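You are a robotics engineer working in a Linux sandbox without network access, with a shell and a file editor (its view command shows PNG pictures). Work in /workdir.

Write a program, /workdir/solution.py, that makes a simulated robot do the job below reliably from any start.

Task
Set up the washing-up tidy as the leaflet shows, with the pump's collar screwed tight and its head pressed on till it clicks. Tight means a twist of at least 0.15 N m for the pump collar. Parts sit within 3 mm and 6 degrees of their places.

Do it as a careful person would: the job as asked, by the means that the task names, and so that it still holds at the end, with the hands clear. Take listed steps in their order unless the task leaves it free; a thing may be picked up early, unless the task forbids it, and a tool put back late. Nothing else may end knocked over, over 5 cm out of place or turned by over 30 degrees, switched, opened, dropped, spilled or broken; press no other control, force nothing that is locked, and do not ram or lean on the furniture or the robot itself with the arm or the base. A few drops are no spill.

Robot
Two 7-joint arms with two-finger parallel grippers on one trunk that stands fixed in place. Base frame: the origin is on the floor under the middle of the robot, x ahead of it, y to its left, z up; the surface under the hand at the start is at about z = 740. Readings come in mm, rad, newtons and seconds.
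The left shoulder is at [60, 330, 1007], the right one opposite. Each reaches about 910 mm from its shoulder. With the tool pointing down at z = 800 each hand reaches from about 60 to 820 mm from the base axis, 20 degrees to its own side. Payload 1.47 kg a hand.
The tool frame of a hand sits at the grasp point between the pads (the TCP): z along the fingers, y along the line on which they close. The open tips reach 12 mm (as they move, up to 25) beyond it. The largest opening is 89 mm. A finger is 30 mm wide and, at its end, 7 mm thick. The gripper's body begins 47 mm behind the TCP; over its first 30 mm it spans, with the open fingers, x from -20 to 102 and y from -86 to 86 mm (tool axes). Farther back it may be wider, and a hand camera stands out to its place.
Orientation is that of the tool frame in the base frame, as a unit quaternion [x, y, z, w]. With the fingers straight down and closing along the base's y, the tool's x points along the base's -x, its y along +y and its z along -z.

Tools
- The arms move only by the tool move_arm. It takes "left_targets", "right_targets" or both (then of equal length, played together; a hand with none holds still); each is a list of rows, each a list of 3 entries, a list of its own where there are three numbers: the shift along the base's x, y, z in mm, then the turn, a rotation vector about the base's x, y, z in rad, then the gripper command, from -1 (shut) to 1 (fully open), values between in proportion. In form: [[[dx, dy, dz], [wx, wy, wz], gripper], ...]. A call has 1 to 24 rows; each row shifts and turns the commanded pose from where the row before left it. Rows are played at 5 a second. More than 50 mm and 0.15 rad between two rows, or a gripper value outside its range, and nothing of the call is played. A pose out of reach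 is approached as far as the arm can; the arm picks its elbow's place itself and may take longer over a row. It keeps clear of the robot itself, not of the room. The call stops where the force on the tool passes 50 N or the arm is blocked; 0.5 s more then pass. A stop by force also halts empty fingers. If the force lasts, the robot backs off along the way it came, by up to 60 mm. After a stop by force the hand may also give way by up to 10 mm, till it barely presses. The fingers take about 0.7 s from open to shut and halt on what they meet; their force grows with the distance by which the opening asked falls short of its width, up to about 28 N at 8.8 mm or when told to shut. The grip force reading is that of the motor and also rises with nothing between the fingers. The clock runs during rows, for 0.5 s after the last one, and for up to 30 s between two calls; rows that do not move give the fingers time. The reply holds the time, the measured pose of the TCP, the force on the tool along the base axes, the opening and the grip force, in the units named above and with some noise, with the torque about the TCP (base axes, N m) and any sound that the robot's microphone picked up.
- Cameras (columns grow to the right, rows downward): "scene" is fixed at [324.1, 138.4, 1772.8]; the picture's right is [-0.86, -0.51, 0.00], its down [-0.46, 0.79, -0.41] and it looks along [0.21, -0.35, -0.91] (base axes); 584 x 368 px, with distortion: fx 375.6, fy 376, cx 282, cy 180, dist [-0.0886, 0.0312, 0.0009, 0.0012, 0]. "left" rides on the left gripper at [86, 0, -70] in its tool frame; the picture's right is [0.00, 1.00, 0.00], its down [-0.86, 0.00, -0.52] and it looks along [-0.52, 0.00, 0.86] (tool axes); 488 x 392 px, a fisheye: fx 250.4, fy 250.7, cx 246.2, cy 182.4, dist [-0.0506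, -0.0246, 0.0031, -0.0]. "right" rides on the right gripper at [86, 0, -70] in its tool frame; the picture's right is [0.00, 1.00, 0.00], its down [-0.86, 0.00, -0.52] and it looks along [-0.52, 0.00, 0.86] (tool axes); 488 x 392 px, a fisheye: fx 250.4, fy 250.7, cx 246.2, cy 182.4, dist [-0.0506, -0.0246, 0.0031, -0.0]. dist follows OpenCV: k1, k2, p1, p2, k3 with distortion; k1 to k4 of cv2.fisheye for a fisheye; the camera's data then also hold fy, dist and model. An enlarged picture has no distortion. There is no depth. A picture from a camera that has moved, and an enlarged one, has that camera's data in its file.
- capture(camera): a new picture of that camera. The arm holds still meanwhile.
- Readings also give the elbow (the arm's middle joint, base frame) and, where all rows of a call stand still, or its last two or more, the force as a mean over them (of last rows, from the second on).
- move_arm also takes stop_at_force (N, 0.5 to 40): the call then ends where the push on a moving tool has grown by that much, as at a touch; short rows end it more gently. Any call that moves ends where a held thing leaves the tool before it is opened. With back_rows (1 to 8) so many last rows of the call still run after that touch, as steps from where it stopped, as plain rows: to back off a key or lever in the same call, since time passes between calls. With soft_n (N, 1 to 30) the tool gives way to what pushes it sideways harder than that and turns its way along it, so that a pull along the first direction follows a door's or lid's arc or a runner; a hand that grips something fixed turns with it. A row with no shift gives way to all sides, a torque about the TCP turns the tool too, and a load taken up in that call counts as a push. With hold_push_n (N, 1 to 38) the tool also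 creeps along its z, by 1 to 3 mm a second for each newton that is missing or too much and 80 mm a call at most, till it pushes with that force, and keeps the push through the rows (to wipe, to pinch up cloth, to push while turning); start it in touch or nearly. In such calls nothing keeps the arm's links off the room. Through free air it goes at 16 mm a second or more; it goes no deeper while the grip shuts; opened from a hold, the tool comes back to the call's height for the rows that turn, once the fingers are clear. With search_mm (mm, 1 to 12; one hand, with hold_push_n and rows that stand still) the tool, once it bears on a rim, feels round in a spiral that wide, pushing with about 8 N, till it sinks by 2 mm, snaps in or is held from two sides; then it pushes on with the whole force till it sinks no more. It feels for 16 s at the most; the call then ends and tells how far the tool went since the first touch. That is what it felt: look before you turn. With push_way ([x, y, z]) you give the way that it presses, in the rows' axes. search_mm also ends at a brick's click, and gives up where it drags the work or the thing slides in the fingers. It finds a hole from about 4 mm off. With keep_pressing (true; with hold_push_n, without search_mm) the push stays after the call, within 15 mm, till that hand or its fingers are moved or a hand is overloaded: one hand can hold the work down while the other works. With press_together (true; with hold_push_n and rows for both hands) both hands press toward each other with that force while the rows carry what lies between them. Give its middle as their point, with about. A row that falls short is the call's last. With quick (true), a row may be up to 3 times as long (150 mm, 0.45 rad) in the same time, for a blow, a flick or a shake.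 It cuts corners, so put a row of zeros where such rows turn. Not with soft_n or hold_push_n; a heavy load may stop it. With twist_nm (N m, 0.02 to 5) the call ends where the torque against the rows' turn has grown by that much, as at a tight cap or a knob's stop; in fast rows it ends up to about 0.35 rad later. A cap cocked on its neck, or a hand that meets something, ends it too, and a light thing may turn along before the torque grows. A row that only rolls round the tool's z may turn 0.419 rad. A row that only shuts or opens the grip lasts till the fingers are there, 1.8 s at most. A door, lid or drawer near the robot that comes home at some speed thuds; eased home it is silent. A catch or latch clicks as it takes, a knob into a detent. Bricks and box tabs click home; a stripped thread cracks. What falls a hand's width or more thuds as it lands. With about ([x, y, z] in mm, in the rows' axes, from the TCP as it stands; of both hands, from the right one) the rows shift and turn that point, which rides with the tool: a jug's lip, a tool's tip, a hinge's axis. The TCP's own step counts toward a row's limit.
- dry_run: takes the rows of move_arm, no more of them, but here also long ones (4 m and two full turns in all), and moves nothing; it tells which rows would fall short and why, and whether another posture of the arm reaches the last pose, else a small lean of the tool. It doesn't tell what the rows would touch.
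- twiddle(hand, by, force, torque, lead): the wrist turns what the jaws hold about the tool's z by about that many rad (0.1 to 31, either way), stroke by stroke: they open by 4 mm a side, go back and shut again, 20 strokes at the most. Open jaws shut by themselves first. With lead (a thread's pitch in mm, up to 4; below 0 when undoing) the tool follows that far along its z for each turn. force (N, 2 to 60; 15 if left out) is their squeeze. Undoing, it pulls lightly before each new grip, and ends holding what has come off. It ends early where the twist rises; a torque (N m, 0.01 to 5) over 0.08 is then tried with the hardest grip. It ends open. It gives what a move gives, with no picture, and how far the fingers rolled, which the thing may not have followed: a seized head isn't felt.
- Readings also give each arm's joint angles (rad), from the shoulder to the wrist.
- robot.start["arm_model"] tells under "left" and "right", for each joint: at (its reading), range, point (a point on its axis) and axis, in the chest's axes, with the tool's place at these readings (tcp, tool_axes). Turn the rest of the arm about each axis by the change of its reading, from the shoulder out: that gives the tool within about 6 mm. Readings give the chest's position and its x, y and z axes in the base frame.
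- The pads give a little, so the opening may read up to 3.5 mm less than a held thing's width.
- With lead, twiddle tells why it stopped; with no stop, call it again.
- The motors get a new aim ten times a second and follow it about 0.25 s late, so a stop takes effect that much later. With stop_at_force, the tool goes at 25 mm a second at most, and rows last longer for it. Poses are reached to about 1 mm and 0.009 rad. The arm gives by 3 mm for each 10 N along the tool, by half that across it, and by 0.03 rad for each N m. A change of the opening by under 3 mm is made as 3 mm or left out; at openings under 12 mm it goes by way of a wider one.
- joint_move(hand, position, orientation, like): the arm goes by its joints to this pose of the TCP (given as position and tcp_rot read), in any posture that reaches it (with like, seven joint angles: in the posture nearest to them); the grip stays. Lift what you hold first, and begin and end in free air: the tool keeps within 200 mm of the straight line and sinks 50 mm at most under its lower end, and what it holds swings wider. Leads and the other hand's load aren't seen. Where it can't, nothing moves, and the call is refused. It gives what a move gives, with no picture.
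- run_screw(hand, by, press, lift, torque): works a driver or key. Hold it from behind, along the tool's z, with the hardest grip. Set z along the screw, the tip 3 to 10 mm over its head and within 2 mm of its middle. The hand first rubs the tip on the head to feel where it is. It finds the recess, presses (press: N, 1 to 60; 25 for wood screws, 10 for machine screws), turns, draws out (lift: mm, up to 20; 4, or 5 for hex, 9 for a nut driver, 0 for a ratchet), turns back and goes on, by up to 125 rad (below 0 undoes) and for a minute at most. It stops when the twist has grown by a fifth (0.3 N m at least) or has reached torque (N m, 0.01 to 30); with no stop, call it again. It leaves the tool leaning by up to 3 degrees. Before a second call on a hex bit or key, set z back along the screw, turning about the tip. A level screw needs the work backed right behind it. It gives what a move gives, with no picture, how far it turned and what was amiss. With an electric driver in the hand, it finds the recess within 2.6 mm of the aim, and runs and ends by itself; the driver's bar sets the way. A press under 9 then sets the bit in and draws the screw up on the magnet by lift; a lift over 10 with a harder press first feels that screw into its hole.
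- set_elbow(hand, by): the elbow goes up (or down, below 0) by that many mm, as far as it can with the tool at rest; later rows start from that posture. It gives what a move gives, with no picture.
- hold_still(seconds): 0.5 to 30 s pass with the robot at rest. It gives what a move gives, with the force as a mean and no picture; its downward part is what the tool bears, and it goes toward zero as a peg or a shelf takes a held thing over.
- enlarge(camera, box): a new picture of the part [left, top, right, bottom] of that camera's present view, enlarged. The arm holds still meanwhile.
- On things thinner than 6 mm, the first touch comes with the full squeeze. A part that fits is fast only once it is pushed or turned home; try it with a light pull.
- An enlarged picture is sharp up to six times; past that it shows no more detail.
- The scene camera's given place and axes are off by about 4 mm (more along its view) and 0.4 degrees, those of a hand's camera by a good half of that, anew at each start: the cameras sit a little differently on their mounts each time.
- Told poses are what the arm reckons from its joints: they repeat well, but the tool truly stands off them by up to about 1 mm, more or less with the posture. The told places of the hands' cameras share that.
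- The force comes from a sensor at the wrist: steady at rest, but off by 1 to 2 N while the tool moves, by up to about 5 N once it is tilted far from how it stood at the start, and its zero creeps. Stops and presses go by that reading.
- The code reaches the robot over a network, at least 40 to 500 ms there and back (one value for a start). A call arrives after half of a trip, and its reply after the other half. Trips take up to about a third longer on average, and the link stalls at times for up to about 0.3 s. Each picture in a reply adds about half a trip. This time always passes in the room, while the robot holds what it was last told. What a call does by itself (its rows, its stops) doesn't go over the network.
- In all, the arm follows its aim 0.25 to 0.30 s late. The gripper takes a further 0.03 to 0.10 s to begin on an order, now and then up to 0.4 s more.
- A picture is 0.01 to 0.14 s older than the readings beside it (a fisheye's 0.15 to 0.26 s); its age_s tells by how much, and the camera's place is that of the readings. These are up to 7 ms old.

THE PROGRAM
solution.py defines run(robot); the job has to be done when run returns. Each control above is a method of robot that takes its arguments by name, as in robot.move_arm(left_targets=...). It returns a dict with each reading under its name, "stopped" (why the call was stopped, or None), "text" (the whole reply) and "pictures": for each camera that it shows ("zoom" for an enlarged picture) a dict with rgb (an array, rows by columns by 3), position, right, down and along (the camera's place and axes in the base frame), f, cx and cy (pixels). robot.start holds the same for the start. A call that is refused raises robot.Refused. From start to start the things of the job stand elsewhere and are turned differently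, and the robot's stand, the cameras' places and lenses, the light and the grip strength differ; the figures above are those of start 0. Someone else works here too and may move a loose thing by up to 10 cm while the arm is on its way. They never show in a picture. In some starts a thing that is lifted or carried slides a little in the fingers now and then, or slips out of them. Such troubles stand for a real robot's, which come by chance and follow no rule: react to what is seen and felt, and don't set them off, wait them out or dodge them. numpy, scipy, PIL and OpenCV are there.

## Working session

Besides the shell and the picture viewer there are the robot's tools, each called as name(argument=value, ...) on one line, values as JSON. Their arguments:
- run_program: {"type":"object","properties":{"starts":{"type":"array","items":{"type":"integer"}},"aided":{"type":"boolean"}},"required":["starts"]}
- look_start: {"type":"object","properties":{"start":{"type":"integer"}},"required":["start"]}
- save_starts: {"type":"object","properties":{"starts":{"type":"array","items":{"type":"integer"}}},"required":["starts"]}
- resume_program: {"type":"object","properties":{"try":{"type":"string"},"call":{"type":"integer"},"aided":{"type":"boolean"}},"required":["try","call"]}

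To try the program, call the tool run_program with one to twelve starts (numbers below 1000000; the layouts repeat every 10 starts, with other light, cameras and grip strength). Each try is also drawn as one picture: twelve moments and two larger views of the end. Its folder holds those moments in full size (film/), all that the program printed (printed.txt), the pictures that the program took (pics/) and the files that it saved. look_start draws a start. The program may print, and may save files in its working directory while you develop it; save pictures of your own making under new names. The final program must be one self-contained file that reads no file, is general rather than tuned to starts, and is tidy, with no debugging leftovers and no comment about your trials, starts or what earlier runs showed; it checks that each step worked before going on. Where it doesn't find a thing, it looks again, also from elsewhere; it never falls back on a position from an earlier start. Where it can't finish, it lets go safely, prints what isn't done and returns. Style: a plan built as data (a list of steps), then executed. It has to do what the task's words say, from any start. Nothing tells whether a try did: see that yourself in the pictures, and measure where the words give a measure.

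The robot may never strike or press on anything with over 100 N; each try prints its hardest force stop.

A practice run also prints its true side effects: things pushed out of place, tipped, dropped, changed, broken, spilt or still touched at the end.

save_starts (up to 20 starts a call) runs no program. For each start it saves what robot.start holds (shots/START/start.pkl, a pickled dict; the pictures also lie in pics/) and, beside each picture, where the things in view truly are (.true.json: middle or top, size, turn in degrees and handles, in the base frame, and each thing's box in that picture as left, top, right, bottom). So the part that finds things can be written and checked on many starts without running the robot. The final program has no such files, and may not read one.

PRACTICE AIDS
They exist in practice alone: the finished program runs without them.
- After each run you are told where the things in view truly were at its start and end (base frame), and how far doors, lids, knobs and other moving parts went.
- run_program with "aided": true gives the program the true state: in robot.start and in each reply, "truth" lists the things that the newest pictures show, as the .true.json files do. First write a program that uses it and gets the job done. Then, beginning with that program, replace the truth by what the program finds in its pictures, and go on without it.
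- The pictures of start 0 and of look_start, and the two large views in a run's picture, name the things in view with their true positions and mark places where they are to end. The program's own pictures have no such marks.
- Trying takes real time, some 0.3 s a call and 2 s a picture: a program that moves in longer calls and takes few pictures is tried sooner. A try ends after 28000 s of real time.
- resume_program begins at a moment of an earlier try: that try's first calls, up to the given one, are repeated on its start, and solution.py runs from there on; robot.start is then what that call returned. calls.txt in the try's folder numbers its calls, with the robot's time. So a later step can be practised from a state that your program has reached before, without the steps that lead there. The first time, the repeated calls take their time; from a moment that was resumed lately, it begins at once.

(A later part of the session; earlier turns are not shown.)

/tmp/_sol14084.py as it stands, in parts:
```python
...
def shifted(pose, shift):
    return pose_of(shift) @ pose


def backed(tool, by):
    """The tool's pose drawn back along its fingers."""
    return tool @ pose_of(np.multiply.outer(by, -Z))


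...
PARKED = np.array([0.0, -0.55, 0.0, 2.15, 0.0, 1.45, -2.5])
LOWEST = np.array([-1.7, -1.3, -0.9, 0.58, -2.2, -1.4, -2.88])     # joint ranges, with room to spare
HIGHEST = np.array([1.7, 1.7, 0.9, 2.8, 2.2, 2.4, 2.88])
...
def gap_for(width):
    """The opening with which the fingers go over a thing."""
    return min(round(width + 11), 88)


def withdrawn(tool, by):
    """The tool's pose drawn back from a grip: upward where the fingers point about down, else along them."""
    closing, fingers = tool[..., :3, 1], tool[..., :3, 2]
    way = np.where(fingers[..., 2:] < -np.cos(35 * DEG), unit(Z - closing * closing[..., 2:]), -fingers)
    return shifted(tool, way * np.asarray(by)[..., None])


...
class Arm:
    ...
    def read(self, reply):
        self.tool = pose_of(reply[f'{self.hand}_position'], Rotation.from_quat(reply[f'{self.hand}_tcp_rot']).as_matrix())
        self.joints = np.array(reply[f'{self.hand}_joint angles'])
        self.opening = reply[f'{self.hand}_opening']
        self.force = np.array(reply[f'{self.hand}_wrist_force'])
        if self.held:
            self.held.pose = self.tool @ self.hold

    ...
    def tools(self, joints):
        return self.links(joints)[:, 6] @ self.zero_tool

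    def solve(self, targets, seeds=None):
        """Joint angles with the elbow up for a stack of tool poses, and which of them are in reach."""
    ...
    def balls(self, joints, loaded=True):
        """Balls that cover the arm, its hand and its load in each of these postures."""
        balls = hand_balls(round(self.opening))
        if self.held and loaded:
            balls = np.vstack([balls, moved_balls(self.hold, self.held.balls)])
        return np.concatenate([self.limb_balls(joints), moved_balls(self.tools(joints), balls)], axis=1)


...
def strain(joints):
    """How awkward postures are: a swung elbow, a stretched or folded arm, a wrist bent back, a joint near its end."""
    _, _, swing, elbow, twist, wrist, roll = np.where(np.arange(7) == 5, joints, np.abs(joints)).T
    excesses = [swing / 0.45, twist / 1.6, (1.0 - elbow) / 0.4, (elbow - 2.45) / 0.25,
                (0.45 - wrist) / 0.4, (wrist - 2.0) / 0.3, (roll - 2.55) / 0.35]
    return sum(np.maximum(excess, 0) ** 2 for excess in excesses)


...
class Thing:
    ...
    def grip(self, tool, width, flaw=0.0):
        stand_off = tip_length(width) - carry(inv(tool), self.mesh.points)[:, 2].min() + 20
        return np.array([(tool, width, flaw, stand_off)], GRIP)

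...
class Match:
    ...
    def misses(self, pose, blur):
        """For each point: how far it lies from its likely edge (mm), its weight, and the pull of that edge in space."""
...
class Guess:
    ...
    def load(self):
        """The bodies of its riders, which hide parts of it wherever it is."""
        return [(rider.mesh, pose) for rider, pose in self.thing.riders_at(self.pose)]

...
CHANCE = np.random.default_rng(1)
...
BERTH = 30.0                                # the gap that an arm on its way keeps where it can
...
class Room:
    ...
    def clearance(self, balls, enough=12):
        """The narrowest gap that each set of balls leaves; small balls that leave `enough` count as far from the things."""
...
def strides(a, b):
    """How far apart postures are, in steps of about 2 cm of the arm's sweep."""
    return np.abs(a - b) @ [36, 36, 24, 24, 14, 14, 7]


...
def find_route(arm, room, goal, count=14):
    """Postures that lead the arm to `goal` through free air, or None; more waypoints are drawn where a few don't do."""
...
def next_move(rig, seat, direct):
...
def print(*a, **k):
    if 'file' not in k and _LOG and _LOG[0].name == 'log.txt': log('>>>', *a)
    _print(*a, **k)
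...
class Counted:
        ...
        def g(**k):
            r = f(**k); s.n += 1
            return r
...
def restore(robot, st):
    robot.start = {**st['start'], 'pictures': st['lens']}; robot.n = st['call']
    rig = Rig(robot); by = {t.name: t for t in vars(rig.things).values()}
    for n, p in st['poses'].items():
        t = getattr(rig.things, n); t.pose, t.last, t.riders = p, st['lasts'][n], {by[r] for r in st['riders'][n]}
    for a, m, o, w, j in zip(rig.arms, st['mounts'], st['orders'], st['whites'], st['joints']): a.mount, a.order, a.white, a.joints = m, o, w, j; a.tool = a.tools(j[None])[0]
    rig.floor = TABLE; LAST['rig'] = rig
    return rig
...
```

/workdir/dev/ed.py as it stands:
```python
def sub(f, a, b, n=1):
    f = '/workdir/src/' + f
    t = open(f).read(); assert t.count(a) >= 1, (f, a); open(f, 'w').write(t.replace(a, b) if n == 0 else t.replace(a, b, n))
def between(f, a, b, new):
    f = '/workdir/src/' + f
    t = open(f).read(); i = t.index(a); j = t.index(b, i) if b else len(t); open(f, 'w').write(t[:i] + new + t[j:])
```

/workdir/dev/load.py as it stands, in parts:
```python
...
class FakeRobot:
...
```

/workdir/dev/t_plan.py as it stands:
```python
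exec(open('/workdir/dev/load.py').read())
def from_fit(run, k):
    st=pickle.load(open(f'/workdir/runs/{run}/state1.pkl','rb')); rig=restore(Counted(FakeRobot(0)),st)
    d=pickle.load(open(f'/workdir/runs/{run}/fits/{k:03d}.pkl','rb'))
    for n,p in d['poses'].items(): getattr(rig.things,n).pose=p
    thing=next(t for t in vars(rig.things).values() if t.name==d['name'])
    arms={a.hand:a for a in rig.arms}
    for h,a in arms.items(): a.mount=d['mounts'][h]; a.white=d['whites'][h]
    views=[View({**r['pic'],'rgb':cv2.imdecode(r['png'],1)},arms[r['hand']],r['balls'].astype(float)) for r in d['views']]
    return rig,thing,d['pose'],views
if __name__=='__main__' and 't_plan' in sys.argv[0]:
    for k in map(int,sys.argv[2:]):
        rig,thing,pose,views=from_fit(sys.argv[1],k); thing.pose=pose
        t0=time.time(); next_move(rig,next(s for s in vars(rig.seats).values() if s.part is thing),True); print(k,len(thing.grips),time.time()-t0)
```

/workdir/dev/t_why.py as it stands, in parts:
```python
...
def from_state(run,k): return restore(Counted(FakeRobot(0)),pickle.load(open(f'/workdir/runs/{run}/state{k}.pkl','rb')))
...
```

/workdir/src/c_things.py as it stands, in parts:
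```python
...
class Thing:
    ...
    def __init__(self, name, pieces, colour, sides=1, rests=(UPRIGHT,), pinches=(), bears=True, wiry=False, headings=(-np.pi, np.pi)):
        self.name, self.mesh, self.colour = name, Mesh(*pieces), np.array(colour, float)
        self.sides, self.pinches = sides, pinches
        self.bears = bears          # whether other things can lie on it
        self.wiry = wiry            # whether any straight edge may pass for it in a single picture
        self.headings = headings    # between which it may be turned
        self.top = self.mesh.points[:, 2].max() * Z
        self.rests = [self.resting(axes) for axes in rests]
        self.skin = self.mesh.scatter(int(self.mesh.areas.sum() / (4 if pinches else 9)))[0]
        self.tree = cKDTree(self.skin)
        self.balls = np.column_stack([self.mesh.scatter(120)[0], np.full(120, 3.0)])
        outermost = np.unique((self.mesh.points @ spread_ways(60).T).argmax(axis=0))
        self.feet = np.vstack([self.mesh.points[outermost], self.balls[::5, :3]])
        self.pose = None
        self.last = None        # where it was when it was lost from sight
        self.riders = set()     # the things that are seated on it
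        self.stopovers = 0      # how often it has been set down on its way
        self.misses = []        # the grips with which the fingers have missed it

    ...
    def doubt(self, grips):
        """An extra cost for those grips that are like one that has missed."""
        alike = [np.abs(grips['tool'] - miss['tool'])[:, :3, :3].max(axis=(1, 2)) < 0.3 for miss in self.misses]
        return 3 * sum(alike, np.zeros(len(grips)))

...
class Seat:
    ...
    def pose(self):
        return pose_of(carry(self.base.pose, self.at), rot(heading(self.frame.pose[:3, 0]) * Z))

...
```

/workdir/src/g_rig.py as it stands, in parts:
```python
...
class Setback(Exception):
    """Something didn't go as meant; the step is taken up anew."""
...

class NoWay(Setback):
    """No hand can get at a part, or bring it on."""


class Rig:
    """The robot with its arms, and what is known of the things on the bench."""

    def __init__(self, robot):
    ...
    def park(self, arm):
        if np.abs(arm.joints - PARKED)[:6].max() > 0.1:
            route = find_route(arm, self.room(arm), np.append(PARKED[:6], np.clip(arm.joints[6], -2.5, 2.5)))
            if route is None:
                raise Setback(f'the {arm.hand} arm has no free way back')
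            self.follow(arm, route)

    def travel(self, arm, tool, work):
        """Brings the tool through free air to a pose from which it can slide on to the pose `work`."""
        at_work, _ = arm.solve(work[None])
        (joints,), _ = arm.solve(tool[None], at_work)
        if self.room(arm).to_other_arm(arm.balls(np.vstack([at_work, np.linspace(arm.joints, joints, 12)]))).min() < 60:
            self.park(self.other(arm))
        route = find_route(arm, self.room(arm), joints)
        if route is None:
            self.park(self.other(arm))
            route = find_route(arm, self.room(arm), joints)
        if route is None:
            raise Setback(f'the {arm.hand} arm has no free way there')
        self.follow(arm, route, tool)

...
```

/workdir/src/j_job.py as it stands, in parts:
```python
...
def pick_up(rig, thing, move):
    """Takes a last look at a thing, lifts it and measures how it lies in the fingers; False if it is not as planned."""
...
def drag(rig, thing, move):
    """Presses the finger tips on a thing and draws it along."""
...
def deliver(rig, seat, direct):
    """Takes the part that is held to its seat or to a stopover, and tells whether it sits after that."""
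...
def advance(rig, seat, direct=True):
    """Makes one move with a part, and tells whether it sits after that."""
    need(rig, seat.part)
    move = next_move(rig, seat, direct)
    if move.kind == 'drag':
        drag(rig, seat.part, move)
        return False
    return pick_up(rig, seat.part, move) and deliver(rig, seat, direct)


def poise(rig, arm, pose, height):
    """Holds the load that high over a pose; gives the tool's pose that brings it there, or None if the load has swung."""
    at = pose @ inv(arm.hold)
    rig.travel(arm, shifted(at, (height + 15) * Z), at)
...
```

```bash
cd /workdir && awk '/^STEP 6/,/^STEP 9/' runs/062_start178/log.txt | cut -c1-190; grep final runs/062_start178/log.txt
```

```text
STEP 6 screw the collar on tight call 296 t 555.1 cpu 102
  move pump collar left cost 1.8 w 36 flaw 0.7 seat | tilt 8 az 1 cam 1 -> tilt 8 az 90 cam 90 at [562. -59. 865.] up [0. 0. 1.]
   [48] pump collar mid [747.   65.  747.9] tilt 0.0 yaw -122.7 score 0.61 C 0.51 [0.66 0.59] share [0.83 1.  ] moved 0.6 {t0 s0.60 C0.54 g146 c0.90 | t0 s0.60 C0.53 g146 c0.91 | t180 s0.37 
   gripped 0.0 of 35.5 off [ 0.2 -0.4 -0.5] force [ 0.  -0.1 -0.4]
>>> screw the collar on tight: the fingers missed the pump collar
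  seek pump collar [([797.0, 100.0, 750.0], 0.56), ([797.0, 98.0, 754.0], 0.41), ([797.0, 98.0, 750.0], 0.36)]
   [49] pump collar mid [798.2  98.6 748.9] tilt 0.1 yaw 143.9 score 0.58 C 0.64 [0.45 0.73] share [1. 1.] moved -1.0 {t0 s0.60 C0.67 g155 c0.97 | t0 s0.60 C0.67 g154 c0.97 | t180 s0.34 C0.3
  move pump collar left cost 2.7 w 36 flaw 0.7 seat | tilt 15 az -44 cam 136 -> tilt 15 az 60 cam -120 at [562. -59. 865.] up [0. 0. 1.]
   [50] pump collar mid [799.6  98.9 747.3] tilt 0.0 yaw 66.7 score 0.60 C 0.56 [0.61 0.62] share [0.74 1.  ] moved 2.1 {t0 s0.58 C0.48 g124 c0.95 | t0 s0.59 C0.50 g128 c0.98 | t180 s0.36 C0
   gripped 35.5 of 35.5 off [ 0.2  0.  -0.4] force [-0.1  0.1 -0.3]
   [51] pump collar mid [800.4  99.2 772.2] tilt 3.0 yaw -46.4 score 0.69 C 0.66 [0.55 0.79] share [0.5  0.89] moved 1.1 
  move pump collar left cost 0.9 w 36 flaw 0.7 seat | tilt 15 az -44 cam 136 -> tilt 12 az -130 cam 45 at [562. -59. 865.] up [0. 0. 1.]
   [52] pump collar mid [564.5 -57.8 930.8] tilt 1.9 yaw -133.9 score 0.72 C 0.73 [0.65 0.82] share [0.89 0.88] moved 2.5 
   [53] pump barrel mid [562.2 -59.2 842.2] tilt 0.0 yaw -134.7 score 0.78 C 0.71 [0.82 0.78] share [0.57 0.58] moved 0.6 
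   miss [ -2.6  -1.5 -56.1  -0.4   1.8  -0. ]
   ! call 346 t 652 move_arm 6 stopped in row 15 (left hand): the force on the tool changed by as much as was asked; the commanded pose now lies on the row's line, as far along as t  
   bears at [ 0.7  0.9  7.8 -0.1  0.2 -0.1] force [0.3 0.5 0. ]
   [54] pump collar mid [563.5 -58.1 882.4] tilt 2.5 yaw -135.2 score 0.64 C 0.60 [0.65 0.66] share [0.75 0.7 ] moved 0.7 
   [55] pump barrel mid [562.8 -58.5 842.5] tilt 0.0 yaw -135.3 score 0.71 C 0.33 [0.83 0.68] share [0.25 0.28] moved 1.0 
   seated miss [-0.6  0.  -7.4  2.4 -0.7  0. ] True askew [0. 0. 0.]
   [56] pump collar mid [561.5 -60.  883.7] tilt 1.1 yaw -136.9 score 0.63 C 0.54 [0.69 0.63] share [0.41 0.7 ] moved 3.1 
   [57] pump barrel mid [560.8 -60.3 844.4] tilt 0.0 yaw -134.5 score 0.73 C 0.31 [0.   0.81] share [0.   0.29] moved 3.3 
   seated miss [-0.8 -0.2 -6.8  0.5  1.   0. ] True askew [0. 0. 0.]
   gripped 35.5 of 35.5 off [0.  0.  0.3] force [-0.2  0.7 -0.2]
   ! call 364 t 754 twiddle  the twist at the wrist rose to the torque asked for   fingers rolled: 15.743 strokes: 8
   [58] pump collar mid [561. -59. 876.] tilt 1.9 yaw -131.4 score 0.61 C 0.44 [0.69 0.6 ] share [0.41 0.68] moved 2.1 
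   [59] pump barrel mid [560.8 -58.4 844.8] tilt 0.0 yaw -135.6 score 0.64 C 0.29 [0.  0.7] share [0.   0.32] moved 2.0 
   seated miss [-0.4  0.8  1.3  1.4  1.3  0. ] True askew [0. 0. 0.]
STEP 7 press the pump head on till it clicks call 370 t 761.4 cpu 121
  move pump head right cost 13.9 w 7 flaw 6.0 set down | tilt 15 az 19 cam -71 -> tilt 15 az 180 cam 90 at [515. 107. 754.] up [0. 0. 1.]
   [60] pump head mid [ 663.2 -201.4  761.4] tilt 0.1 yaw 109.1 score 0.75 C 0.67 [0.75 0.78] share [0.74 1.  ] moved 1.3 {t0 s0.75 C0.68 g184 c0.67 | t0 s0.75 C0.68 g184 c0.67 | t173 s0.45 
   gripped 7.6 of 6.6 off [ 0.  -0.1 -0.1] force [-0.6  0.1 -0.3]
   [61] pump head mid [ 663.1 -200.3  786.2] tilt 1.0 yaw 108.0 score 0.80 C 0.70 [0.85 0.79] share [0.52 0.85] moved 1.4 
  move pump head right cost 6.9 w 7 flaw 6.0 set down | tilt 15 az 19 cam -71 -> tilt 14 az -177 cam 91 at [515. 107. 754.] up [0. 0. 1.]
   bears at [ 0.6  0.5 -3.2  0.1 -0.1  0. ] force [-0.4  0.3  0.3]
  move pump head right cost 0.1 w 24 flaw 0.0 seat | tilt 0 az 48 cam 60 -> tilt 0 az 0 cam 60 at [561. -58. 904.] up [0. 0. 1.]
   [62] pump head mid [516.   90.6 761.6] tilt 0.0 yaw -89.6 score 0.81 C 0.77 [0.88 0.77] share [0.89 0.93] moved 0.6 {t0 s0.80 C0.74 g211 c0.54 | t0 s0.80 C0.74 g211 c0.54 | t0 s0.80 C0.74
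   gripped 23.6 of 23.5 off [-0.4 -0.6  0.2] force [-0.7  0.2 -0.1]
   [63] pump head mid [515.1  91.3 787.6] tilt 0.4 yaw -92.6 score 0.85 C 0.82 [0.85 0.89] share [0.53 0.62] moved 1.4 
  move pump head right cost 0.0 w 24 flaw 0.0 seat | tilt 0 az 30 cam 60 -> tilt 0 az -55 cam 63 at [561. -58. 904.] up [0. 0. 1.]
   [64] pump head mid [561.3 -75.9 934.2] tilt 2.0 yaw -91.5 score 0.65 C 0.41 [0.59 0.72] share [0.47 0.66] moved 0.8 
   [65] pump barrel mid [563.2 -56.1 842.7] tilt 0.0 yaw -135.5 score 0.55 C 0.28 [0.75 0.43] share [0.25 0.27] moved 3.9 
   miss [  1.3   2.1 -21.6  -2.    0.1   1.7]
   ! call 425 t 865 move_arm 6 stopped in row 4 (right hand): the force on the tool changed by as much as was asked; the commanded pose now lies on the row's line, as far along as t  
   bears at [ 0.1  0.1  9.  -0.2  0.1  0. ] force [-0.7  0.5 -1.8]
   push [0.7 0.5 0.2] [-0.8 -0.5  4. ] 0
   push [ 0.2  0.4 -0.1] [-1.3  0.2  7.5] 0
   push [ 0.6  0.3 -0.4] [-2.3 -0.3 10.5] 0
   push [-0.5  0.5 -1.3] [-2.3 -0.6 13.7] 0
   push [ 0.3  0.4 -2. ] [-3.3 -0.4 16.8] 0
   ! call 431 t 874 move_arm   HEARD  snap
   push [ 0.2  0.2 -6.2] [-2.7  0.3 14.2] 1
   ease [-0.5 -1.  -6.1] [0.6 1.  4.8]
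   ease [-1.4 -1.3 -5.8] [0.6 0.4 2. ]
   [66] pump head mid [561.6 -74.  915.9] tilt 3.0 yaw -89.4 score 0.83 C 0.82 [0.88 0.8 ] share [1. 1.] moved 1.1 
   seated miss [ 1.9  1.1 -1.8  3.  -0.6 -0.5] True askew [0. 0. 0.]
STEP 8 point the spout at the cradle call 438 t 881.6 cpu 139
STEP 9 stand the cloth rail in its holes call 438 t 881.6 cpu 139
   final sponge cradle [-0.3  0.6  0.9  0.   0.4  0.3] True False
   final brush dish [-1.8  0.9  1.8  1.2  0.2  0. ] True False
   final palm brush [-1.9  1.7  0.2  0.1  0.  -0. ] False False
   final flask [-0.7 -0.6  0.2 -0.2  0.1  2.7] True False
   final pump head [ 1.   1.1  0.4  2.8 -0.7 -0.9] True False
   final cloth rail [ 0.5 -0.7  2.3 -0.5 -0.2  0.4] True False
```

```bash
cd /workdir && awk '/^STEP 7/,/^STEP 8/' runs/062_start172/log.txt | cut -c1-190
```

```text
STEP 7 press the pump head on till it clicks call 334 t 585.1 cpu 104
  move pump head right cost 8.7 w 24 flaw 0.7 seat | tilt 30 az 60 cam -120 -> tilt 30 az 60 cam -120 at [561.  -9. 903.] up [0. 0. 1.]
>>> press the pump head on till it clicks: the right arm has no free way there
  move pump head right cost 8.7 w 24 flaw 0.7 seat | tilt 30 az 60 cam -120 -> tilt 30 az 60 cam -120 at [561.  -9. 903.] up [0. 0. 1.]
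>>> press the pump head on till it clicks: the right arm has no free way there
  move pump head right cost 8.7 w 24 flaw 0.7 seat | tilt 30 az 60 cam -120 -> tilt 30 az 60 cam -120 at [561.  -9. 903.] up [0. 0. 1.]
   [60] pump head mid [666.1 -62.4 761.4] tilt 0.0 yaw -89.9 score 0.74 C 0.73 [0.79 0.71] share [1. 1.] moved 0.6 {t0 s0.74 C0.70 g200 c0.60 | t0 s0.74 C0.70 g200 c0.60 | t173 s0.40 C0.24 g
   gripped 23.5 of 23.5 off [-0.2 -0.   0.5] force [-0.5 -0.1  0.2]
   [61] pump head mid [663.3 -63.2 787.2] tilt 1.0 yaw -99.3 score 0.78 C 0.74 [0.78 0.8 ] share [0.7  0.91] moved 3.0 
  move pump head right cost 3.8 w 24 flaw 0.7 seat | tilt 30 az 60 cam -120 -> tilt 30 az 71 cam -111 at [561.  -9. 903.] up [0. 0. 1.]
   [62] pump head mid [559.9 -26.7 933.8] tilt 0.2 yaw -93.8 score 0.81 C 0.73 [0.82 0.82] share [0.75 0.85] moved 1.3 
   [63] pump barrel mid [561.4  -8.9 844.1] tilt 0.0 yaw -75.6 score 0.71 C 0.35 [0.71 0.77] share [0.26 0.29] moved 0.5 
   miss [  0.3   0.3 -19.2  -0.1   0.2   3.9]
   [64] pump head mid [561.1 -25.2 932.1] tilt 0.6 yaw -89.6 score 0.80 C 0.75 [0.79 0.84] share [0.69 0.85] moved 0.3 
   [65] pump barrel mid [561.3  -8.9 844.2] tilt 0.0 yaw -74.9 score 0.72 C 0.35 [0.73 0.79] share [0.25 0.29] moved 0.1 
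   miss [  0.3  -1.2 -17.7  -0.6   0.   -0.3]
   ! call 371 t 662 move_arm 6 stopped in row 4 (right hand): the force on the tool changed by as much as was asked; the commanded pose now lies on the row's line, as far along as t  
   bears at [ 0.1  0.   7.9  0.2 -0.1 -0. ] force [-1.4  0.   1.3]
   push [ 0.5  0.1 -0.5] [-0.8 -0.3  4.1] 0
   push [ 0.4 -0.4 -2. ] [-0.3 -0.1  5.4] 0
   push [ 0.1  0.1 -2.6] [-0.3 -0.5  7.1] 0
   push [ 0.6  0.3 -3.5] [-1.8 -2.1 11.4] 0
   push [ 0.6 -0.3 -4.3] [-1.2 -1.7 12.8] 0
   ! call 377 t 670 move_arm   HEARD  snap
   push [ 0.6  0.3 -8.2] [ 0.2 -0.4 10.7] 1
   ease [ 0.   0.6 -8.1] [2.3 0.2 4.7]
   ease [-0.8  0.1 -7.7] [1.6 0.9 1.2]
   [66] pump head mid [561.9 -26.2 914.3] tilt 1.3 yaw -90.2 score 0.82 C 0.77 [0.82 0.84] share [0.98 1.  ] moved 1.5 
   seated miss [-0.4  0.   0.5  0.6 -1.2  0.3] True askew [0. 0. 0.]
STEP 8 point the spout at the cradle call 384 t 676.5 cpu 134
```

```bash
cd /workdir && cat dev/t_seq.py; grep -l "no free way" runs/0[3-6]*/printed.txt; sed -n 80,140p dev/sim.py
```

```text
exec(open('/workdir/dev/t_why.py').read())
import json
P=pickle.load(open('/workdir/dev/poses.pkl','rb'))
def layout(n):
    rig=Rig(FakeRobot(n)); th=rig.things; rig.floor=TABLE
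    T={}
    for f in glob.glob(f'/workdir/shots/{n}/pics/*.true.json'):
        d=json.load(open(f)); d=d if isinstance(d,list) else d.get('things',d)
        for t in d:
            if t['name'] in NAMES: T[NAMES[t['name']]]=t
    x,y=T['tray']['centre'][:2]; R=rot(-90*DEG*Z)
    th.tray.pose=pose_of((x,y,750),R); th.board.pose=pose_of((x+25,y,740),R)
    th.leaflet.pose=P[n]['poses']['leaflet'] if n in P else shifted(P[0]['poses']['leaflet'],(50,0,0))
    th.rail.pose=rig.seats.rail_holder.pose; th.barrel.pose=rig.seats.barrel_holder.pose
    for k in ('cradle','dish','brush','flask','collar','head'):
        t=getattr(th,k)
        if n in P and T[k]['tilt']>2: t.pose=P[n]['poses'][k]
        else: t.pose=pose_of(T[k]['centre'],rot(T[k]['yaw']*DEG*Z))@pose_of(-t.mesh.middle)
    for a in rig.arms: a.joints=PARKED.copy(); a.tool=a.tools(PARKED[None])[0]
    return rig
if 't_seq' in sys.argv[0]:
  for n in map(int,sys.argv[1:]):
    rig=layout(n); print('== layout',n)
    for k in ('cradle','dish','brush','flask','barrel','collar','head','rail'):
        seat=getattr(rig.seats,k); t0=time.time()
        m=plan_move({arm: rig.room(arm, seat.part, parked=True) for arm in rig.arms}, seat, rig.things.board)
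        if m.cost>3: print(' ',k,describe(m) if m.kind else None,'%.0fs'%(time.time()-t0))
        if m.cost>10:
            m=plan_move({arm: rig.room(arm, seat.part, rig.things.rail, parked=True) for arm in rig.arms}, seat, rig.things.board)
            print('      without rail',describe(m) if m.kind else None)
        seat.part.pose=seat.pose
runs/052_start119/printed.txt
runs/062_start172/printed.txt
            balls = arm.balls(path); small = balls[0, :, 3] < 30
            g = (room.tree.query(balls[:, small, :3], distance_upper_bound=70)[0] - balls[:, small, 3]).min(axis=1)
            far = strides(path[:, None], path[[0, -1]]).min(axis=1) > 5
            if far.any() and g[far].min() < 22: STATS.setdefault('tight', []).append((round(g[far].min()), 'L' * bool(arm.held)))
    return r
def drop_pose(rig, t, near, spread=45):
    """A random resting pose near a point that penetrates nothing."""
    others = [SimpleNamespace(pose=TRUTH[o.name], skin=o.skin, bears=o.bears) for o in vars(rig.things).values() if o is not t and o.name in TRUTH]
    relief = Relief(others); tree = cKDTree(np.vstack([carry(o.pose, o.skin) for o in others]))
    while True:
        rest = t.rests[RNG.integers(len(t.rests))] if spread or RNG.random() < 0.25 else t.rests[0]
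        xy = near[:2] + RNG.normal(size=2) * spread if spread else near[:2] + RNG.uniform((-140, -290), (230, 370))
        p = relief.settle(t, (pose_of((*xy, 0), rot(RNG.uniform(0, 6.3) * Z)) @ rest)[None])[0]
        pts = carry(p, t.skin[::3]); gap = pts[:, 2] - relief.heights[relief.cells(pts)]; low = pts[:, 2].min()
        floor = relief.heights[relief.cells(pts)]
        if low < 751 and gap.min() > -1 and np.median(floor) > low - 2 and relief.admits(t, p) and tree.query(pts[pts[:, 2] > low + 4])[0].min() > 1.5: return p
def simulate(seed, drops=0, fresh=False):
    global RNG
    RNG = np.random.default_rng(seed); rig = layout(seed % 10); TRUTH.clear(); STATS.clear(); OUT.clear(); GRIPW.clear(); DROPS.clear()
    rig.robot = Counted(rig.robot); parts = [getattr(rig.things, k) for k in ('cradle', 'dish', 'brush', 'flask', 'collar', 'head')]
    for t in vars(rig.things).values():
        if not (fresh and t in parts): TRUTH[t.name] = t.pose
    for t in parts if fresh else ():
        TRUTH[t.name] = t.pose = drop_pose(rig, t, rig.things.tray.middle, 0)
    names = [t.name for t in vars(rig.things).values() if t.pinches]
    for _ in range(drops): k = names[RNG.integers(8)]; DROPS[k] = DROPS.get(k, 0) + 1
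    with rig.keeping_above(TALLEST): single_out(rig, rig.things.collar, [rig.things.collar.pose])
    globals()['maybe_resumed'] = lambda r: rig
    t0 = time.process_time(); run(FakeRobot(0)); STATS.pop('lifted', 0); said = [s for s in STATS.pop('say') if 'by the test' not in s]
    os.makedirs('/tmp/sim', exist_ok=True); open(f'/tmp/sim/{seed}.txt', 'w').write('\n'.join(OUT))
    _print(seed, 'OK  ' if 'set up' in said[-1] else 'FAIL', '%.0fs' % (time.process_time() - t0), STATS, list(dict.fromkeys(s[:110] for s in said[:-1])), flush=True)
    return rig
if 'sim.py' in sys.argv[0]:
    drops, fresh = int(sys.argv[1]), int(sys.argv[2])
    for seed in range(int(sys.argv[3]), int(sys.argv[4])): simulate(seed, drops, fresh)
```

```bash
cd /workdir && cat src/b_body.py
```

```text
# ---------------------------------------------------------------- the robot's body

TABLE = 740.0
CAMERA = pose_of((85.8, 0, -70.3), np.column_stack([Y, unit((-0.8559, 0, -0.5172)), unit((-0.5172, 0, 0.8559))]))
PARKED = np.array([0.0, -0.55, 0.0, 2.15, 0.0, 1.45, -2.5])
LOWEST = np.array([-1.7, -1.3, -0.9, 0.58, -2.2, -1.4, -2.88])     # joint ranges, with room to spare
HIGHEST = np.array([1.7, 1.7, 0.9, 2.8, 2.2, 2.4, 2.88])


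def tip_length(opening):
    """How far the finger tips reach beyond the TCP."""
    return np.sqrt(55 ** 2 - (opening / 2 - 8.9) ** 2) - 30


def gap_for(width):
    """The opening with which the fingers go over a thing."""
    return min(round(width + 11), 88)


def withdrawn(tool, by):
    """The tool's pose drawn back from a grip: upward where the fingers point about down, else along them."""
    closing, fingers = tool[..., :3, 1], tool[..., :3, 2]
    way = np.where(fingers[..., 2:] < -np.cos(35 * DEG), unit(Z - closing * closing[..., 2:]), -fingers)
    return shifted(tool, way * np.asarray(by)[..., None])


def ball_block(low, high, radius):
    """Balls (x, y, z, radius) that fill a box."""
    spans = [np.linspace(a + radius, b - radius, int(np.ceil((b - a) / (1.4 * radius) - 0.42))) if b - a > 2 * radius
             else [(a + b) / 2] for a, b in zip(low, high)]
    return np.array([(*centre, radius) for centre in itertools.product(*spans)])


def ball_row(start, end, radius):
    count = int(np.ceil(length(np.subtract(end, start)) / (0.8 * radius))) + 1
    return np.column_stack([np.linspace(start, end, count), np.full(count, radius)])


@lru_cache(None)
def hand_balls(opening):
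    """Balls that cover a gripper with its camera, in the tool's frame."""
    pad, tip = opening / 2, tip_length(opening)
    knuckle = (0, np.interp(opening, (0, 44, 89), (38, 58, 73)), np.interp(opening, (0, 44, 89), (-39, -52, -68)))
    finger = np.vstack([ball_block((-16, pad, tip - 44), (16, pad + 6.5, tip), 3.25),
                        ball_block((-9, pad, tip - 52), (9, pad + 14, tip - 7), 7),
                        ball_row((0, pad + 14, tip - 56), knuckle, 16)])
    return np.vstack([finger, finger * [1, -1, 1, 1],
                      ball_block((-24, -56, -90), (24, 56, -45), 20), ball_block((-42, -56, -155), (42, 56, -70), 28),
                      ball_block((68, -16, -101), (112, 16, -54), 16), ball_row((80, 0, -92), (37, 0, -120), 16),
                      ball_block((-61, -30, -128), (-29, 30, -72), 16), ball_row((0, 0, -150), (0, 0, -250), 50)])


class Arm:
    """One arm: its kinematics, its last readings and what it holds."""

    def __init__(self, hand, start):
        model = start['arm_model'][hand]
        chest = pose_of(start['chest position'], np.transpose(start['chest axes']))
        self.hand, self.lens = hand, start['pictures'][hand]
        self.zero = np.array(model['at'])
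        self.pivots, self.axes = carry(chest, model['point']), unit(model['axis']) @ chest[:3, :3].T
        self.zero_tool = chest @ pose_of(model['tcp'], rot(rotvec_of(np.transpose(model['tool_axes']))))
        shoulder, _, upper, elbow, wrist = self.pivots[:5]
        forearm = self.axes[4] * (self.axes[4] @ (elbow - wrist))
        outward = self.axes * np.sign(shoulder[1])
        bulge = wrist + 80 * outward[5]
        self.limbs = {1: ball_row(shoulder - 60 * outward[1], upper, 75),
                      3: np.vstack([ball_row(elbow - 40 * outward[3], elbow + 60 * outward[3], 65),
                                    ball_row(wrist + forearm, wrist + 0.6 * forearm, 60)]),
                      4: np.vstack([ball_row(wrist + 0.55 * forearm, bulge + 0.25 * forearm, 52),
                                    ball_row(bulge + 0.25 * forearm, bulge, 48)]),
                      5: np.vstack([ball_row(bulge, wrist - 25 * outward[5], 50), ball_row(wrist, backed(self.zero_tool, 250)[:3, 3], 52)])}
        self.mount = np.eye(4)      # where the camera truly sits, in the frame of its told pose
        self.white = None           # the bench's colour to this camera
        self.order = 1.0            # the gripper's standing command
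        self.held = None            # the thing in the fingers
        self.hold = None            # its pose in the tool's frame
        self.grip = None            # the grip with which it was taken
        self.source = None          # the tool's pose when it was taken
        self.read(start)

    def read(self, reply):
        self.tool = pose_of(reply[f'{self.hand}_position'], Rotation.from_quat(reply[f'{self.hand}_tcp_rot']).as_matrix())
        self.joints = np.array(reply[f'{self.hand}_joint angles'])
        self.opening = reply[f'{self.hand}_opening']
        self.force = np.array(reply[f'{self.hand}_wrist_force'])
        if self.held:
            self.held.pose = self.tool @ self.hold

    def links(self, joints):
        """For each row of joint angles, how each link has moved from the model's posture."""
        turns = rot(((joints - self.zero)[..., None] * self.axes).reshape(-1, 3)).reshape(-1, 7, 3, 3)
        links = pose_of(self.pivots - (turns @ self.pivots[..., None])[..., 0], turns)
        for i in range(1, 7):
            links[:, i] = links[:, i - 1] @ links[:, i]
        return links

    def tools(self, joints):
        return self.links(joints)[:, 6] @ self.zero_tool

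    def solve(self, targets, seeds=None):
        """Joint angles with the elbow up for a stack of tool poses, and which of them are in reach."""
        joints = np.array(np.broadcast_to(PARKED if seeds is None else seeds, (len(targets), 7)))
        if seeds is None:
            joints[:, 0] = self.axes[0, 2] * heading(backed(targets, 250)[:, :3, 3] - self.pivots[0])
        for damping in np.geomspace(60, 3, 18 if seeds is None else 10):
            links = self.links(joints)
            tools = links[:, 6] @ self.zero_tool
            axes = (links[:, :6, :3, :3] @ self.axes[:6, :, None])[..., 0]
            pivots = (links[:, :6, :3, :3] @ self.pivots[:6, :, None])[..., 0] + links[:, :6, :3, 3]
            effects = np.concatenate([np.cross(axes, tools[:, None, :3, 3] - pivots),
                                      200 * np.cross(axes, tools[:, None, :3, 2])], axis=2)
            misses = np.hstack([(targets - tools)[:, :3, 3], 200 * (targets - tools)[:, :3, 2]])
            pull = (damping * np.array([0, 0, 0.9, 0, 0.25, 0])) ** 2
            steps = np.linalg.solve(effects @ effects.swapaxes(1, 2) + np.diag(pull + damping ** 2),
                                    effects @ misses[..., None] - (pull * joints[:, :6])[..., None])[..., 0]
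            steps /= np.maximum(np.abs(steps).max(axis=1, keepdims=True) / 0.5, 1)
            joints[:, :6] = np.clip(joints[:, :6] + steps, LOWEST[:6], HIGHEST[:6])
        left = inv(self.tools(joints)) @ targets
        joints[:, 6] += heading(left[:, :3, 0]) * np.sign(self.axes[6] @ self.zero_tool[:3, 2])
        if seeds is None:
            joints[:, 6] = wrapped(joints[:, 6])
        return joints, (length(left[:, :3, 3]) < 1.5) & (length(left[:, :2, 2]) < 0.01) & (np.abs(joints[:, 6]) < HIGHEST[6])

    def limb_balls(self, joints):
        links = self.links(joints)
        return np.concatenate([moved_balls(links[:, link], balls) for link, balls in self.limbs.items()], axis=1)

    def balls(self, joints, loaded=True):
        """Balls that cover the arm, its hand and its load in each of these postures."""
        balls = hand_balls(round(self.opening))
        if self.held and loaded:
            balls = np.vstack([balls, moved_balls(self.hold, self.held.balls)])
        return np.concatenate([self.limb_balls(joints), moved_balls(self.tools(joints), balls)], axis=1)


def moved_balls(poses, balls):
    centres = carry(poses, balls[:, :3])
    return np.concatenate([centres, np.broadcast_to(balls[:, 3:], centres.shape[:-1] + (1,))], axis=-1)


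def strain(joints):
    """How awkward postures are: a swung elbow, a stretched or folded arm, a wrist bent back, a joint near its end."""
    _, _, swing, elbow, twist, wrist, roll = np.where(np.arange(7) == 5, joints, np.abs(joints)).T
    excesses = [swing / 0.45, twist / 1.6, (1.0 - elbow) / 0.4, (elbow - 2.45) / 0.25,
                (0.45 - wrist) / 0.4, (wrist - 2.0) / 0.3, (roll - 2.55) / 0.35]
    return sum(np.maximum(excess, 0) ** 2 for excess in excesses)
```

```bash
cd /workdir && export OMP_NUM_THREADS=1 OPENBLAS_NUM_THREADS=1 && cat dev/t_why.py | head -40; cat > dev/t_route.py <<'E'
exec(open('/workdir/dev/t_seq.py').read())
st=pickle.load(open('/workdir/runs/062_start172/state7.pkl','rb'))
rig=restore(Counted(FakeRobot(0)),st)
for a in rig.arms: a.opening=46
seat=rig.seats.head
move=next_move(rig,seat,True); arm=move.arm; grip=move.grip
arm.opening=gap_for(grip['width'])
at=move.start@grip['tool']; tool=withdrawn(at,grip['stand_off'])
at_work,_=arm.solve(at[None]); (joints,),ok=arm.solve(tool[None],at_work)
print(ok,joints,arm.joints, grip['stand_off'])
for a in rig.arms: a.joints=PARKED.copy(); a.tool=a.tools(PARKED[None])[0]
room=rig.room(arm)
print('end gaps',room.clearance(arm.balls(np.array([arm.joints,joints])),BERTH))
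b=arm.balls(joints[None])[0]; g=np.array([room.clearance(x[None,None],BERTH)[0] for x in b]); o=np.argsort(g)[:6]; print(np.column_stack([b[o],g[o]]))
for k in range(8):
    t0=time.process_time(); r=find_route(arm,room,joints); print(None if r is None else len(r), '%.1f'%(time.process_time()-t0))
E
python3 dev/t_route.py; grep -B6 -A3 "no free way" runs/052_start119/log.txt | cut -c1-200
```

```text
exec(open('/workdir/dev/t_plan.py').read())
def why(rig,thing,*but):
    for arm in rig.arms:
        room=rig.room(arm,thing,*but,parked=True); rise=room.rise(thing,thing.pose)
        G=thing.grips; var=(thing.pose@spins(thing.sides))
        tools=(var[None]@G['tool'][:,None]).reshape(-1,4,4); g=np.repeat(G,thing.sides)
        ok=tools[:,2,2]<0.1
        ok&=np.array([ (carry(t,hand_balls(round(w))[:,:3])[:,2]-hand_balls(round(w))[:,3]).min()>TABLE+1 for t,w in zip(tools,g['width'])])
        tools,g=tools[ok],g[ok]
        j,v=arm.solve(tools); away=withdrawn(tools,g['stand_off']); above=shifted(tools,rise*Z)
        v1=arm.solve(away,j)[1]; v2=arm.solve(above,j)[1]
        cl=lambda T,f: np.array([room.clearance(moved_balls(t[None],hand_balls(f(w))))[0] for t,w in zip(T,g['width'])])
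        c0=cl(tools,gap_for); c1=cl(away,gap_for); c2=cl(above,round); c3=room.clearance(arm.limb_balls(j))
        print(arm.hand,'rise',rise,'n',len(tools),'ik',v.sum(),'ik all',(v&v1&v2).sum(),'| hand at',(c0>.8).sum(),'away',((c0>.8)&(c1>.8)).sum(),'above',((c0>.8)&(c1>.8)&(c2>.8)).sum(),'| ik+hand',(v&(c0>.8)).sum(),(v&v1&v2&(c0>.8)).sum(),(v&v1&v2&(c0>.8)&(c1>.8)&(c2>.8)).sum(),'limbs',(v&v1&v2&(c0>.8)&(c1>.8)&(c2>.8)&(c3>.8)).sum())
        score=np.where(v,np.minimum(c0,10),-99)
        for i in np.argsort(-score)[:4]: print('    w %.0f flaw %.1f tilt %.0f az %.0f cam %.0f ik %d%d%d gaps %.1f %.1f %.1f %.1f'%(g['width'][i],g['flaw'][i],angle_between(tools[i,:3,2],-Z)/DEG,heading(tools[i,:3,2])/DEG,heading(tools[i,:3,0])/DEG,v[i],v1[i],v2[i],c0[i],c1[i],c2[i],c3[i]),j[i])
def from_state(run,k): return restore(Counted(FakeRobot(0)),pickle.load(open(f'/workdir/runs/{run}/state{k}.pkl','rb')))
if 't_why' in sys.argv[0]:
    rig=from_state(sys.argv[1],int(sys.argv[2])); th=rig.things; t=getattr(th,sys.argv[3])
    print({k:np.round(x.middle).tolist() for k,x in vars(th).items() if x.pose is not None}, 'tilt', angle_between(t.pose[:3,2],Z)/DEG)
    why(rig,t); print('without rail'); why(rig,t,th.rail)
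  move pump head right cost 8.7 w 24 flaw 0.7 seat | tilt 30 az 60 cam -120 -> tilt 30 az 60 cam -120 at [561.  -9. 903.] up [0. 0. 1.]
[ True] [0.34 0.59 0.05 1.77 0.7  0.45 1.88] [ 0.46  0.46  0.14  1.54 -0.07  1.14  0.25] 43.28950678699034
end gaps [40.    2.06]
[[ 694.88 -101.62  870.72   16.      2.06]
 [ 677.52  -96.8   886.55   20.      3.37]
 [ 676.28  -98.96  890.88   20.      4.33]
 [ 674.07 -102.82  882.56   20.      7.46]
 [ 672.83 -104.97  886.9    20.      8.09]
 [ 689.02  -45.2   816.18    3.25    9.17]]
None 4.1
None 4.0
None 4.1
None 4.1
None 4.0
2 4.1
None 4.1
2 4.1
      call 316 t 625 swing -21 shift [ 7. -1.  9.] score 0.66
  there
      call 327 t 643 swing -16 shift [ 2. -1. 10.] score 0.54
  back
      call 337 t 660 swing -19 shift [11. -1. 14.] score 0.66
  there
>>> stand the flask in the square pocket: the left arm has no free way there
   bears at [-0.5 -0.4  2.7 -0.   0.1 -0.3] force [ 0.3 -0.4  1.3]
  seek flask [([621.0, 355.0, 767.0], 0.51)]
   [2] flask mid [621.9 356.2 766.7] tilt 90.2 yaw -93.7 score 0.77 C 0.79 [0.86 0.71] share [0.96 1.  ] moved -1.0 {t90 s0.79 C0.78 g414 c0.95 | t90 s0.79 C0.78 g414 c0.95}
```

```bash
cd /workdir && export OMP_NUM_THREADS=1 OPENBLAS_NUM_THREADS=1 && cat >> dev/t_route.py <<'E'
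def variant(kind):
    def waypoints(arm, ends, count):
        seeds = ends.repeat(count, axis=0)
        if kind==0:
            tools = shifted(backed(arm.tools(seeds), CHANCE.uniform(-10, 80, len(seeds))), CHANCE.normal(60 * Z, (25, 25, 40), (len(seeds), 3)))
        elif kind==1:
            tools = shifted(backed(arm.tools(seeds), CHANCE.uniform(-10, 80, len(seeds))), CHANCE.normal(60 * Z, np.sqrt(count)*np.array((7,7,11)), (len(seeds), 3)))
        elif kind==2:
            share = CHANCE.uniform(0,1,len(seeds))
            tools = shifted(backed(arm.tools(seeds), 80*share*CHANCE.uniform(0,1,len(seeds))), CHANCE.normal(np.outer(100*share, Z), 35, (len(seeds), 3)))
        drawn, valid = arm.solve(tools, seeds)
        strewn = CHANCE.dirichlet((0.6, 0.6, 0.6), 4 * count) @ [*ends, np.append(PARKED[:6], ends[:, 6].mean())]
        strewn = np.clip(strewn + CHANCE.normal(0, (0.2, 0.25, 0, 0.2, 0.3, 0.25, 0.3), strewn.shape), LOWEST, HIGHEST)
        return np.vstack([drawn[valid], strewn[strain(strewn) < 4]])
    return waypoints
for kind in (1,2):
    waypoints=variant(kind); out=[]
    for k in range(10):
        t0=time.process_time(); r=find_route(arm,room,joints); out.append((None if r is None else len(r), round(time.process_time()-t0,1)))
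    print(kind,out)
E
sed -i 's/^for k in range(8):/for k in range(0):/' dev/t_route.py; python3 dev/t_route.py
```

```text
  move pump head right cost 8.7 w 24 flaw 0.7 seat | tilt 30 az 60 cam -120 -> tilt 30 az 60 cam -120 at [561.  -9. 903.] up [0. 0. 1.]
[ True] [0.34 0.59 0.05 1.77 0.7  0.45 1.88] [ 0.46  0.46  0.14  1.54 -0.07  1.14  0.25] 43.28950678699034
end gaps [40.    2.06]
[[ 694.88 -101.62  870.72   16.      2.06]
 [ 677.52  -96.8   886.55   20.      3.37]
 [ 676.28  -98.96  890.88   20.      4.33]
 [ 674.07 -102.82  882.56   20.      7.46]
 [ 672.83 -104.97  886.9    20.      8.09]
 [ 689.02  -45.2   816.18    3.25    9.17]]
1 [(None, 3.9), (None, 3.7), (None, 3.7), (None, 3.8), (None, 3.7), (3, 3.1), (None, 3.6), (2, 3.7), (None, 3.8), (2, 4.1)]
2 [(None, 4.4), (2, 3.9), (None, 3.8), (None, 3.8), (3, 0.8), (None, 3.9), (2, 3.4), (2, 0.8), (None, 3.9), (None, 4.0)]
```

```bash
cd /workdir && export OMP_NUM_THREADS=1 OPENBLAS_NUM_THREADS=1 && sed -i 's/^for kind in (1,2):/for kind in ():/' dev/t_route.py && cat >> dev/t_route.py <<'E'
ends=np.array([arm.joints,joints]); end_gaps=room.clearance(arm.balls(ends),BERTH)
def crowding(postures):
    gaps, far = room.clearance(arm.balls(postures), BERTH), strides(postures[:, None], ends)
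    wanted, least = (np.minimum((end_gaps + gain * far).min(axis=1), most) for gain, most in ((4, BERTH), (0.8, 14)))
    return np.where(gaps < np.maximum(least - 3, min(1, end_gaps[0] - 1)), np.inf, np.maximum(wanted - gaps, 0) ** 2 / 100)
N=400; sh=CHANCE.normal(0,45,(N,3))+30*Z
tools=shifted(arm.tools(joints[None]).repeat(N,0),sh); J,v=arm.solve(tools,joints)
c=crowding(J); legs=np.array([crowding(np.linspace(j,joints,int(strides(j,joints))+3)).sum() for j in J])
print('valid',v.sum(),'free',(c<0.3).sum(),'leg ok',np.isfinite(legs).sum(),'both',((c<0.3)&np.isfinite(legs)).sum())
ok=(c<0.3)&np.isfinite(legs); print(np.column_stack([sh[ok],legs[ok]]).round(1)[:20])
print('rail',rig.things.rail.middle,'tool',tool[:3,3],'flask',rig.things.flask.middle)
E
python3 dev/t_route.py | tail -24
```

```text
  move pump head right cost 8.7 w 24 flaw 0.7 seat | tilt 30 az 60 cam -120 -> tilt 30 az 60 cam -120 at [561.  -9. 903.] up [0. 0. 1.]
[ True] [0.34 0.59 0.05 1.77 0.7  0.45 1.88] [ 0.46  0.46  0.14  1.54 -0.07  1.14  0.25] 43.28950678699034
end gaps [40.    2.06]
[[ 694.88 -101.62  870.72   16.      2.06]
 [ 677.52  -96.8   886.55   20.      3.37]
 [ 676.28  -98.96  890.88   20.      4.33]
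 [ 674.07 -102.82  882.56   20.      7.46]
 [ 672.83 -104.97  886.9    20.      8.09]
 [ 689.02  -45.2   816.18    3.25    9.17]]
valid 400 free 37 leg ok 17 both 3
[[  1.5   0.6  -2.2   0.1]
 [ -2.3  10.8  -2.9   0.1]
 [-60.5 -75.1  28.6  39.8]]
rail [ 703.41 -100.16  823.53] tool [660.7  -53.82 828.18] flask [560.68  -9.79 821.42]
```

```bash
cd /workdir && export OMP_NUM_THREADS=1 OPENBLAS_NUM_THREADS=1 && python3 - <<'E'
exec(open('dev/ed.py').read())
sub('g_rig.py','''class NoWay(Setback):
    """No hand can get at a part, or bring it on."""
''','''class NoWay(Setback):
    """No hand can get at a part, or bring it on."""


class NoRoute(Setback):
    """An arm finds no free way to a pose."""
''')
sub('g_rig.py',"raise Setback(f'the {arm.hand} arm has no free way back')","raise NoRoute(f'the {arm.hand} arm has no free way back')")
sub('g_rig.py',"raise Setback(f'the {arm.hand} arm has no free way there')","raise NoRoute(f'the {arm.hand} arm has no free way there')")
sub('j_job.py','''    if move.kind == 'drag':
        drag(rig, seat.part, move)
        return False
    return pick_up(rig, seat.part, move) and deliver(rig, seat, direct)
''','''    try:
        if move.kind == 'drag':
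            drag(rig, seat.part, move)
            return False
        return pick_up(rig, seat.part, move) and deliver(rig, seat, direct)
    except NoRoute:
        seat.part.misses.append(move.grip)
        raise
''')
sub('c_things.py',"self.misses = []        # the grips with which the fingers have missed it","self.misses = []        # the grips that have failed on it")
sub('c_things.py','"""An extra cost for those grips that are like one that has missed."""','"""An extra cost for those grips that are like one that has failed."""')
E
python3 dev/build.py; cat > dev/t_route2.py <<'E'
exec(open('/workdir/dev/t_seq.py').read())
rig=from_state('062_start172',7); seat=rig.seats.head
for k in range(4):
    move=next_move(rig,seat,True); seat.part.misses.append(move.grip)
E
python3 dev/t_route2.py
```

```text
2418 lines
  move pump head right cost 8.7 w 24 flaw 0.7 seat | tilt 30 az 60 cam -120 -> tilt 30 az 60 cam -120 at [561.  -9. 903.] up [0. 0. 1.]
  move pump head right cost 8.7 w 24 flaw 0.7 seat | tilt 30 az 60 cam 60 -> tilt 30 az 60 cam 60 at [561.  -9. 903.] up [0. 0. 1.]
  move pump head right cost 11.7 w 24 flaw 0.7 seat | tilt 30 az 60 cam -120 -> tilt 30 az 60 cam -120 at [561.  -9. 903.] up [0. 0. 1.]
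  move pump head right cost 11.7 w 24 flaw 0.7 seat | tilt 30 az 60 cam 60 -> tilt 30 az 60 cam 60 at [561.  -9. 903.] up [0. 0. 1.]
```

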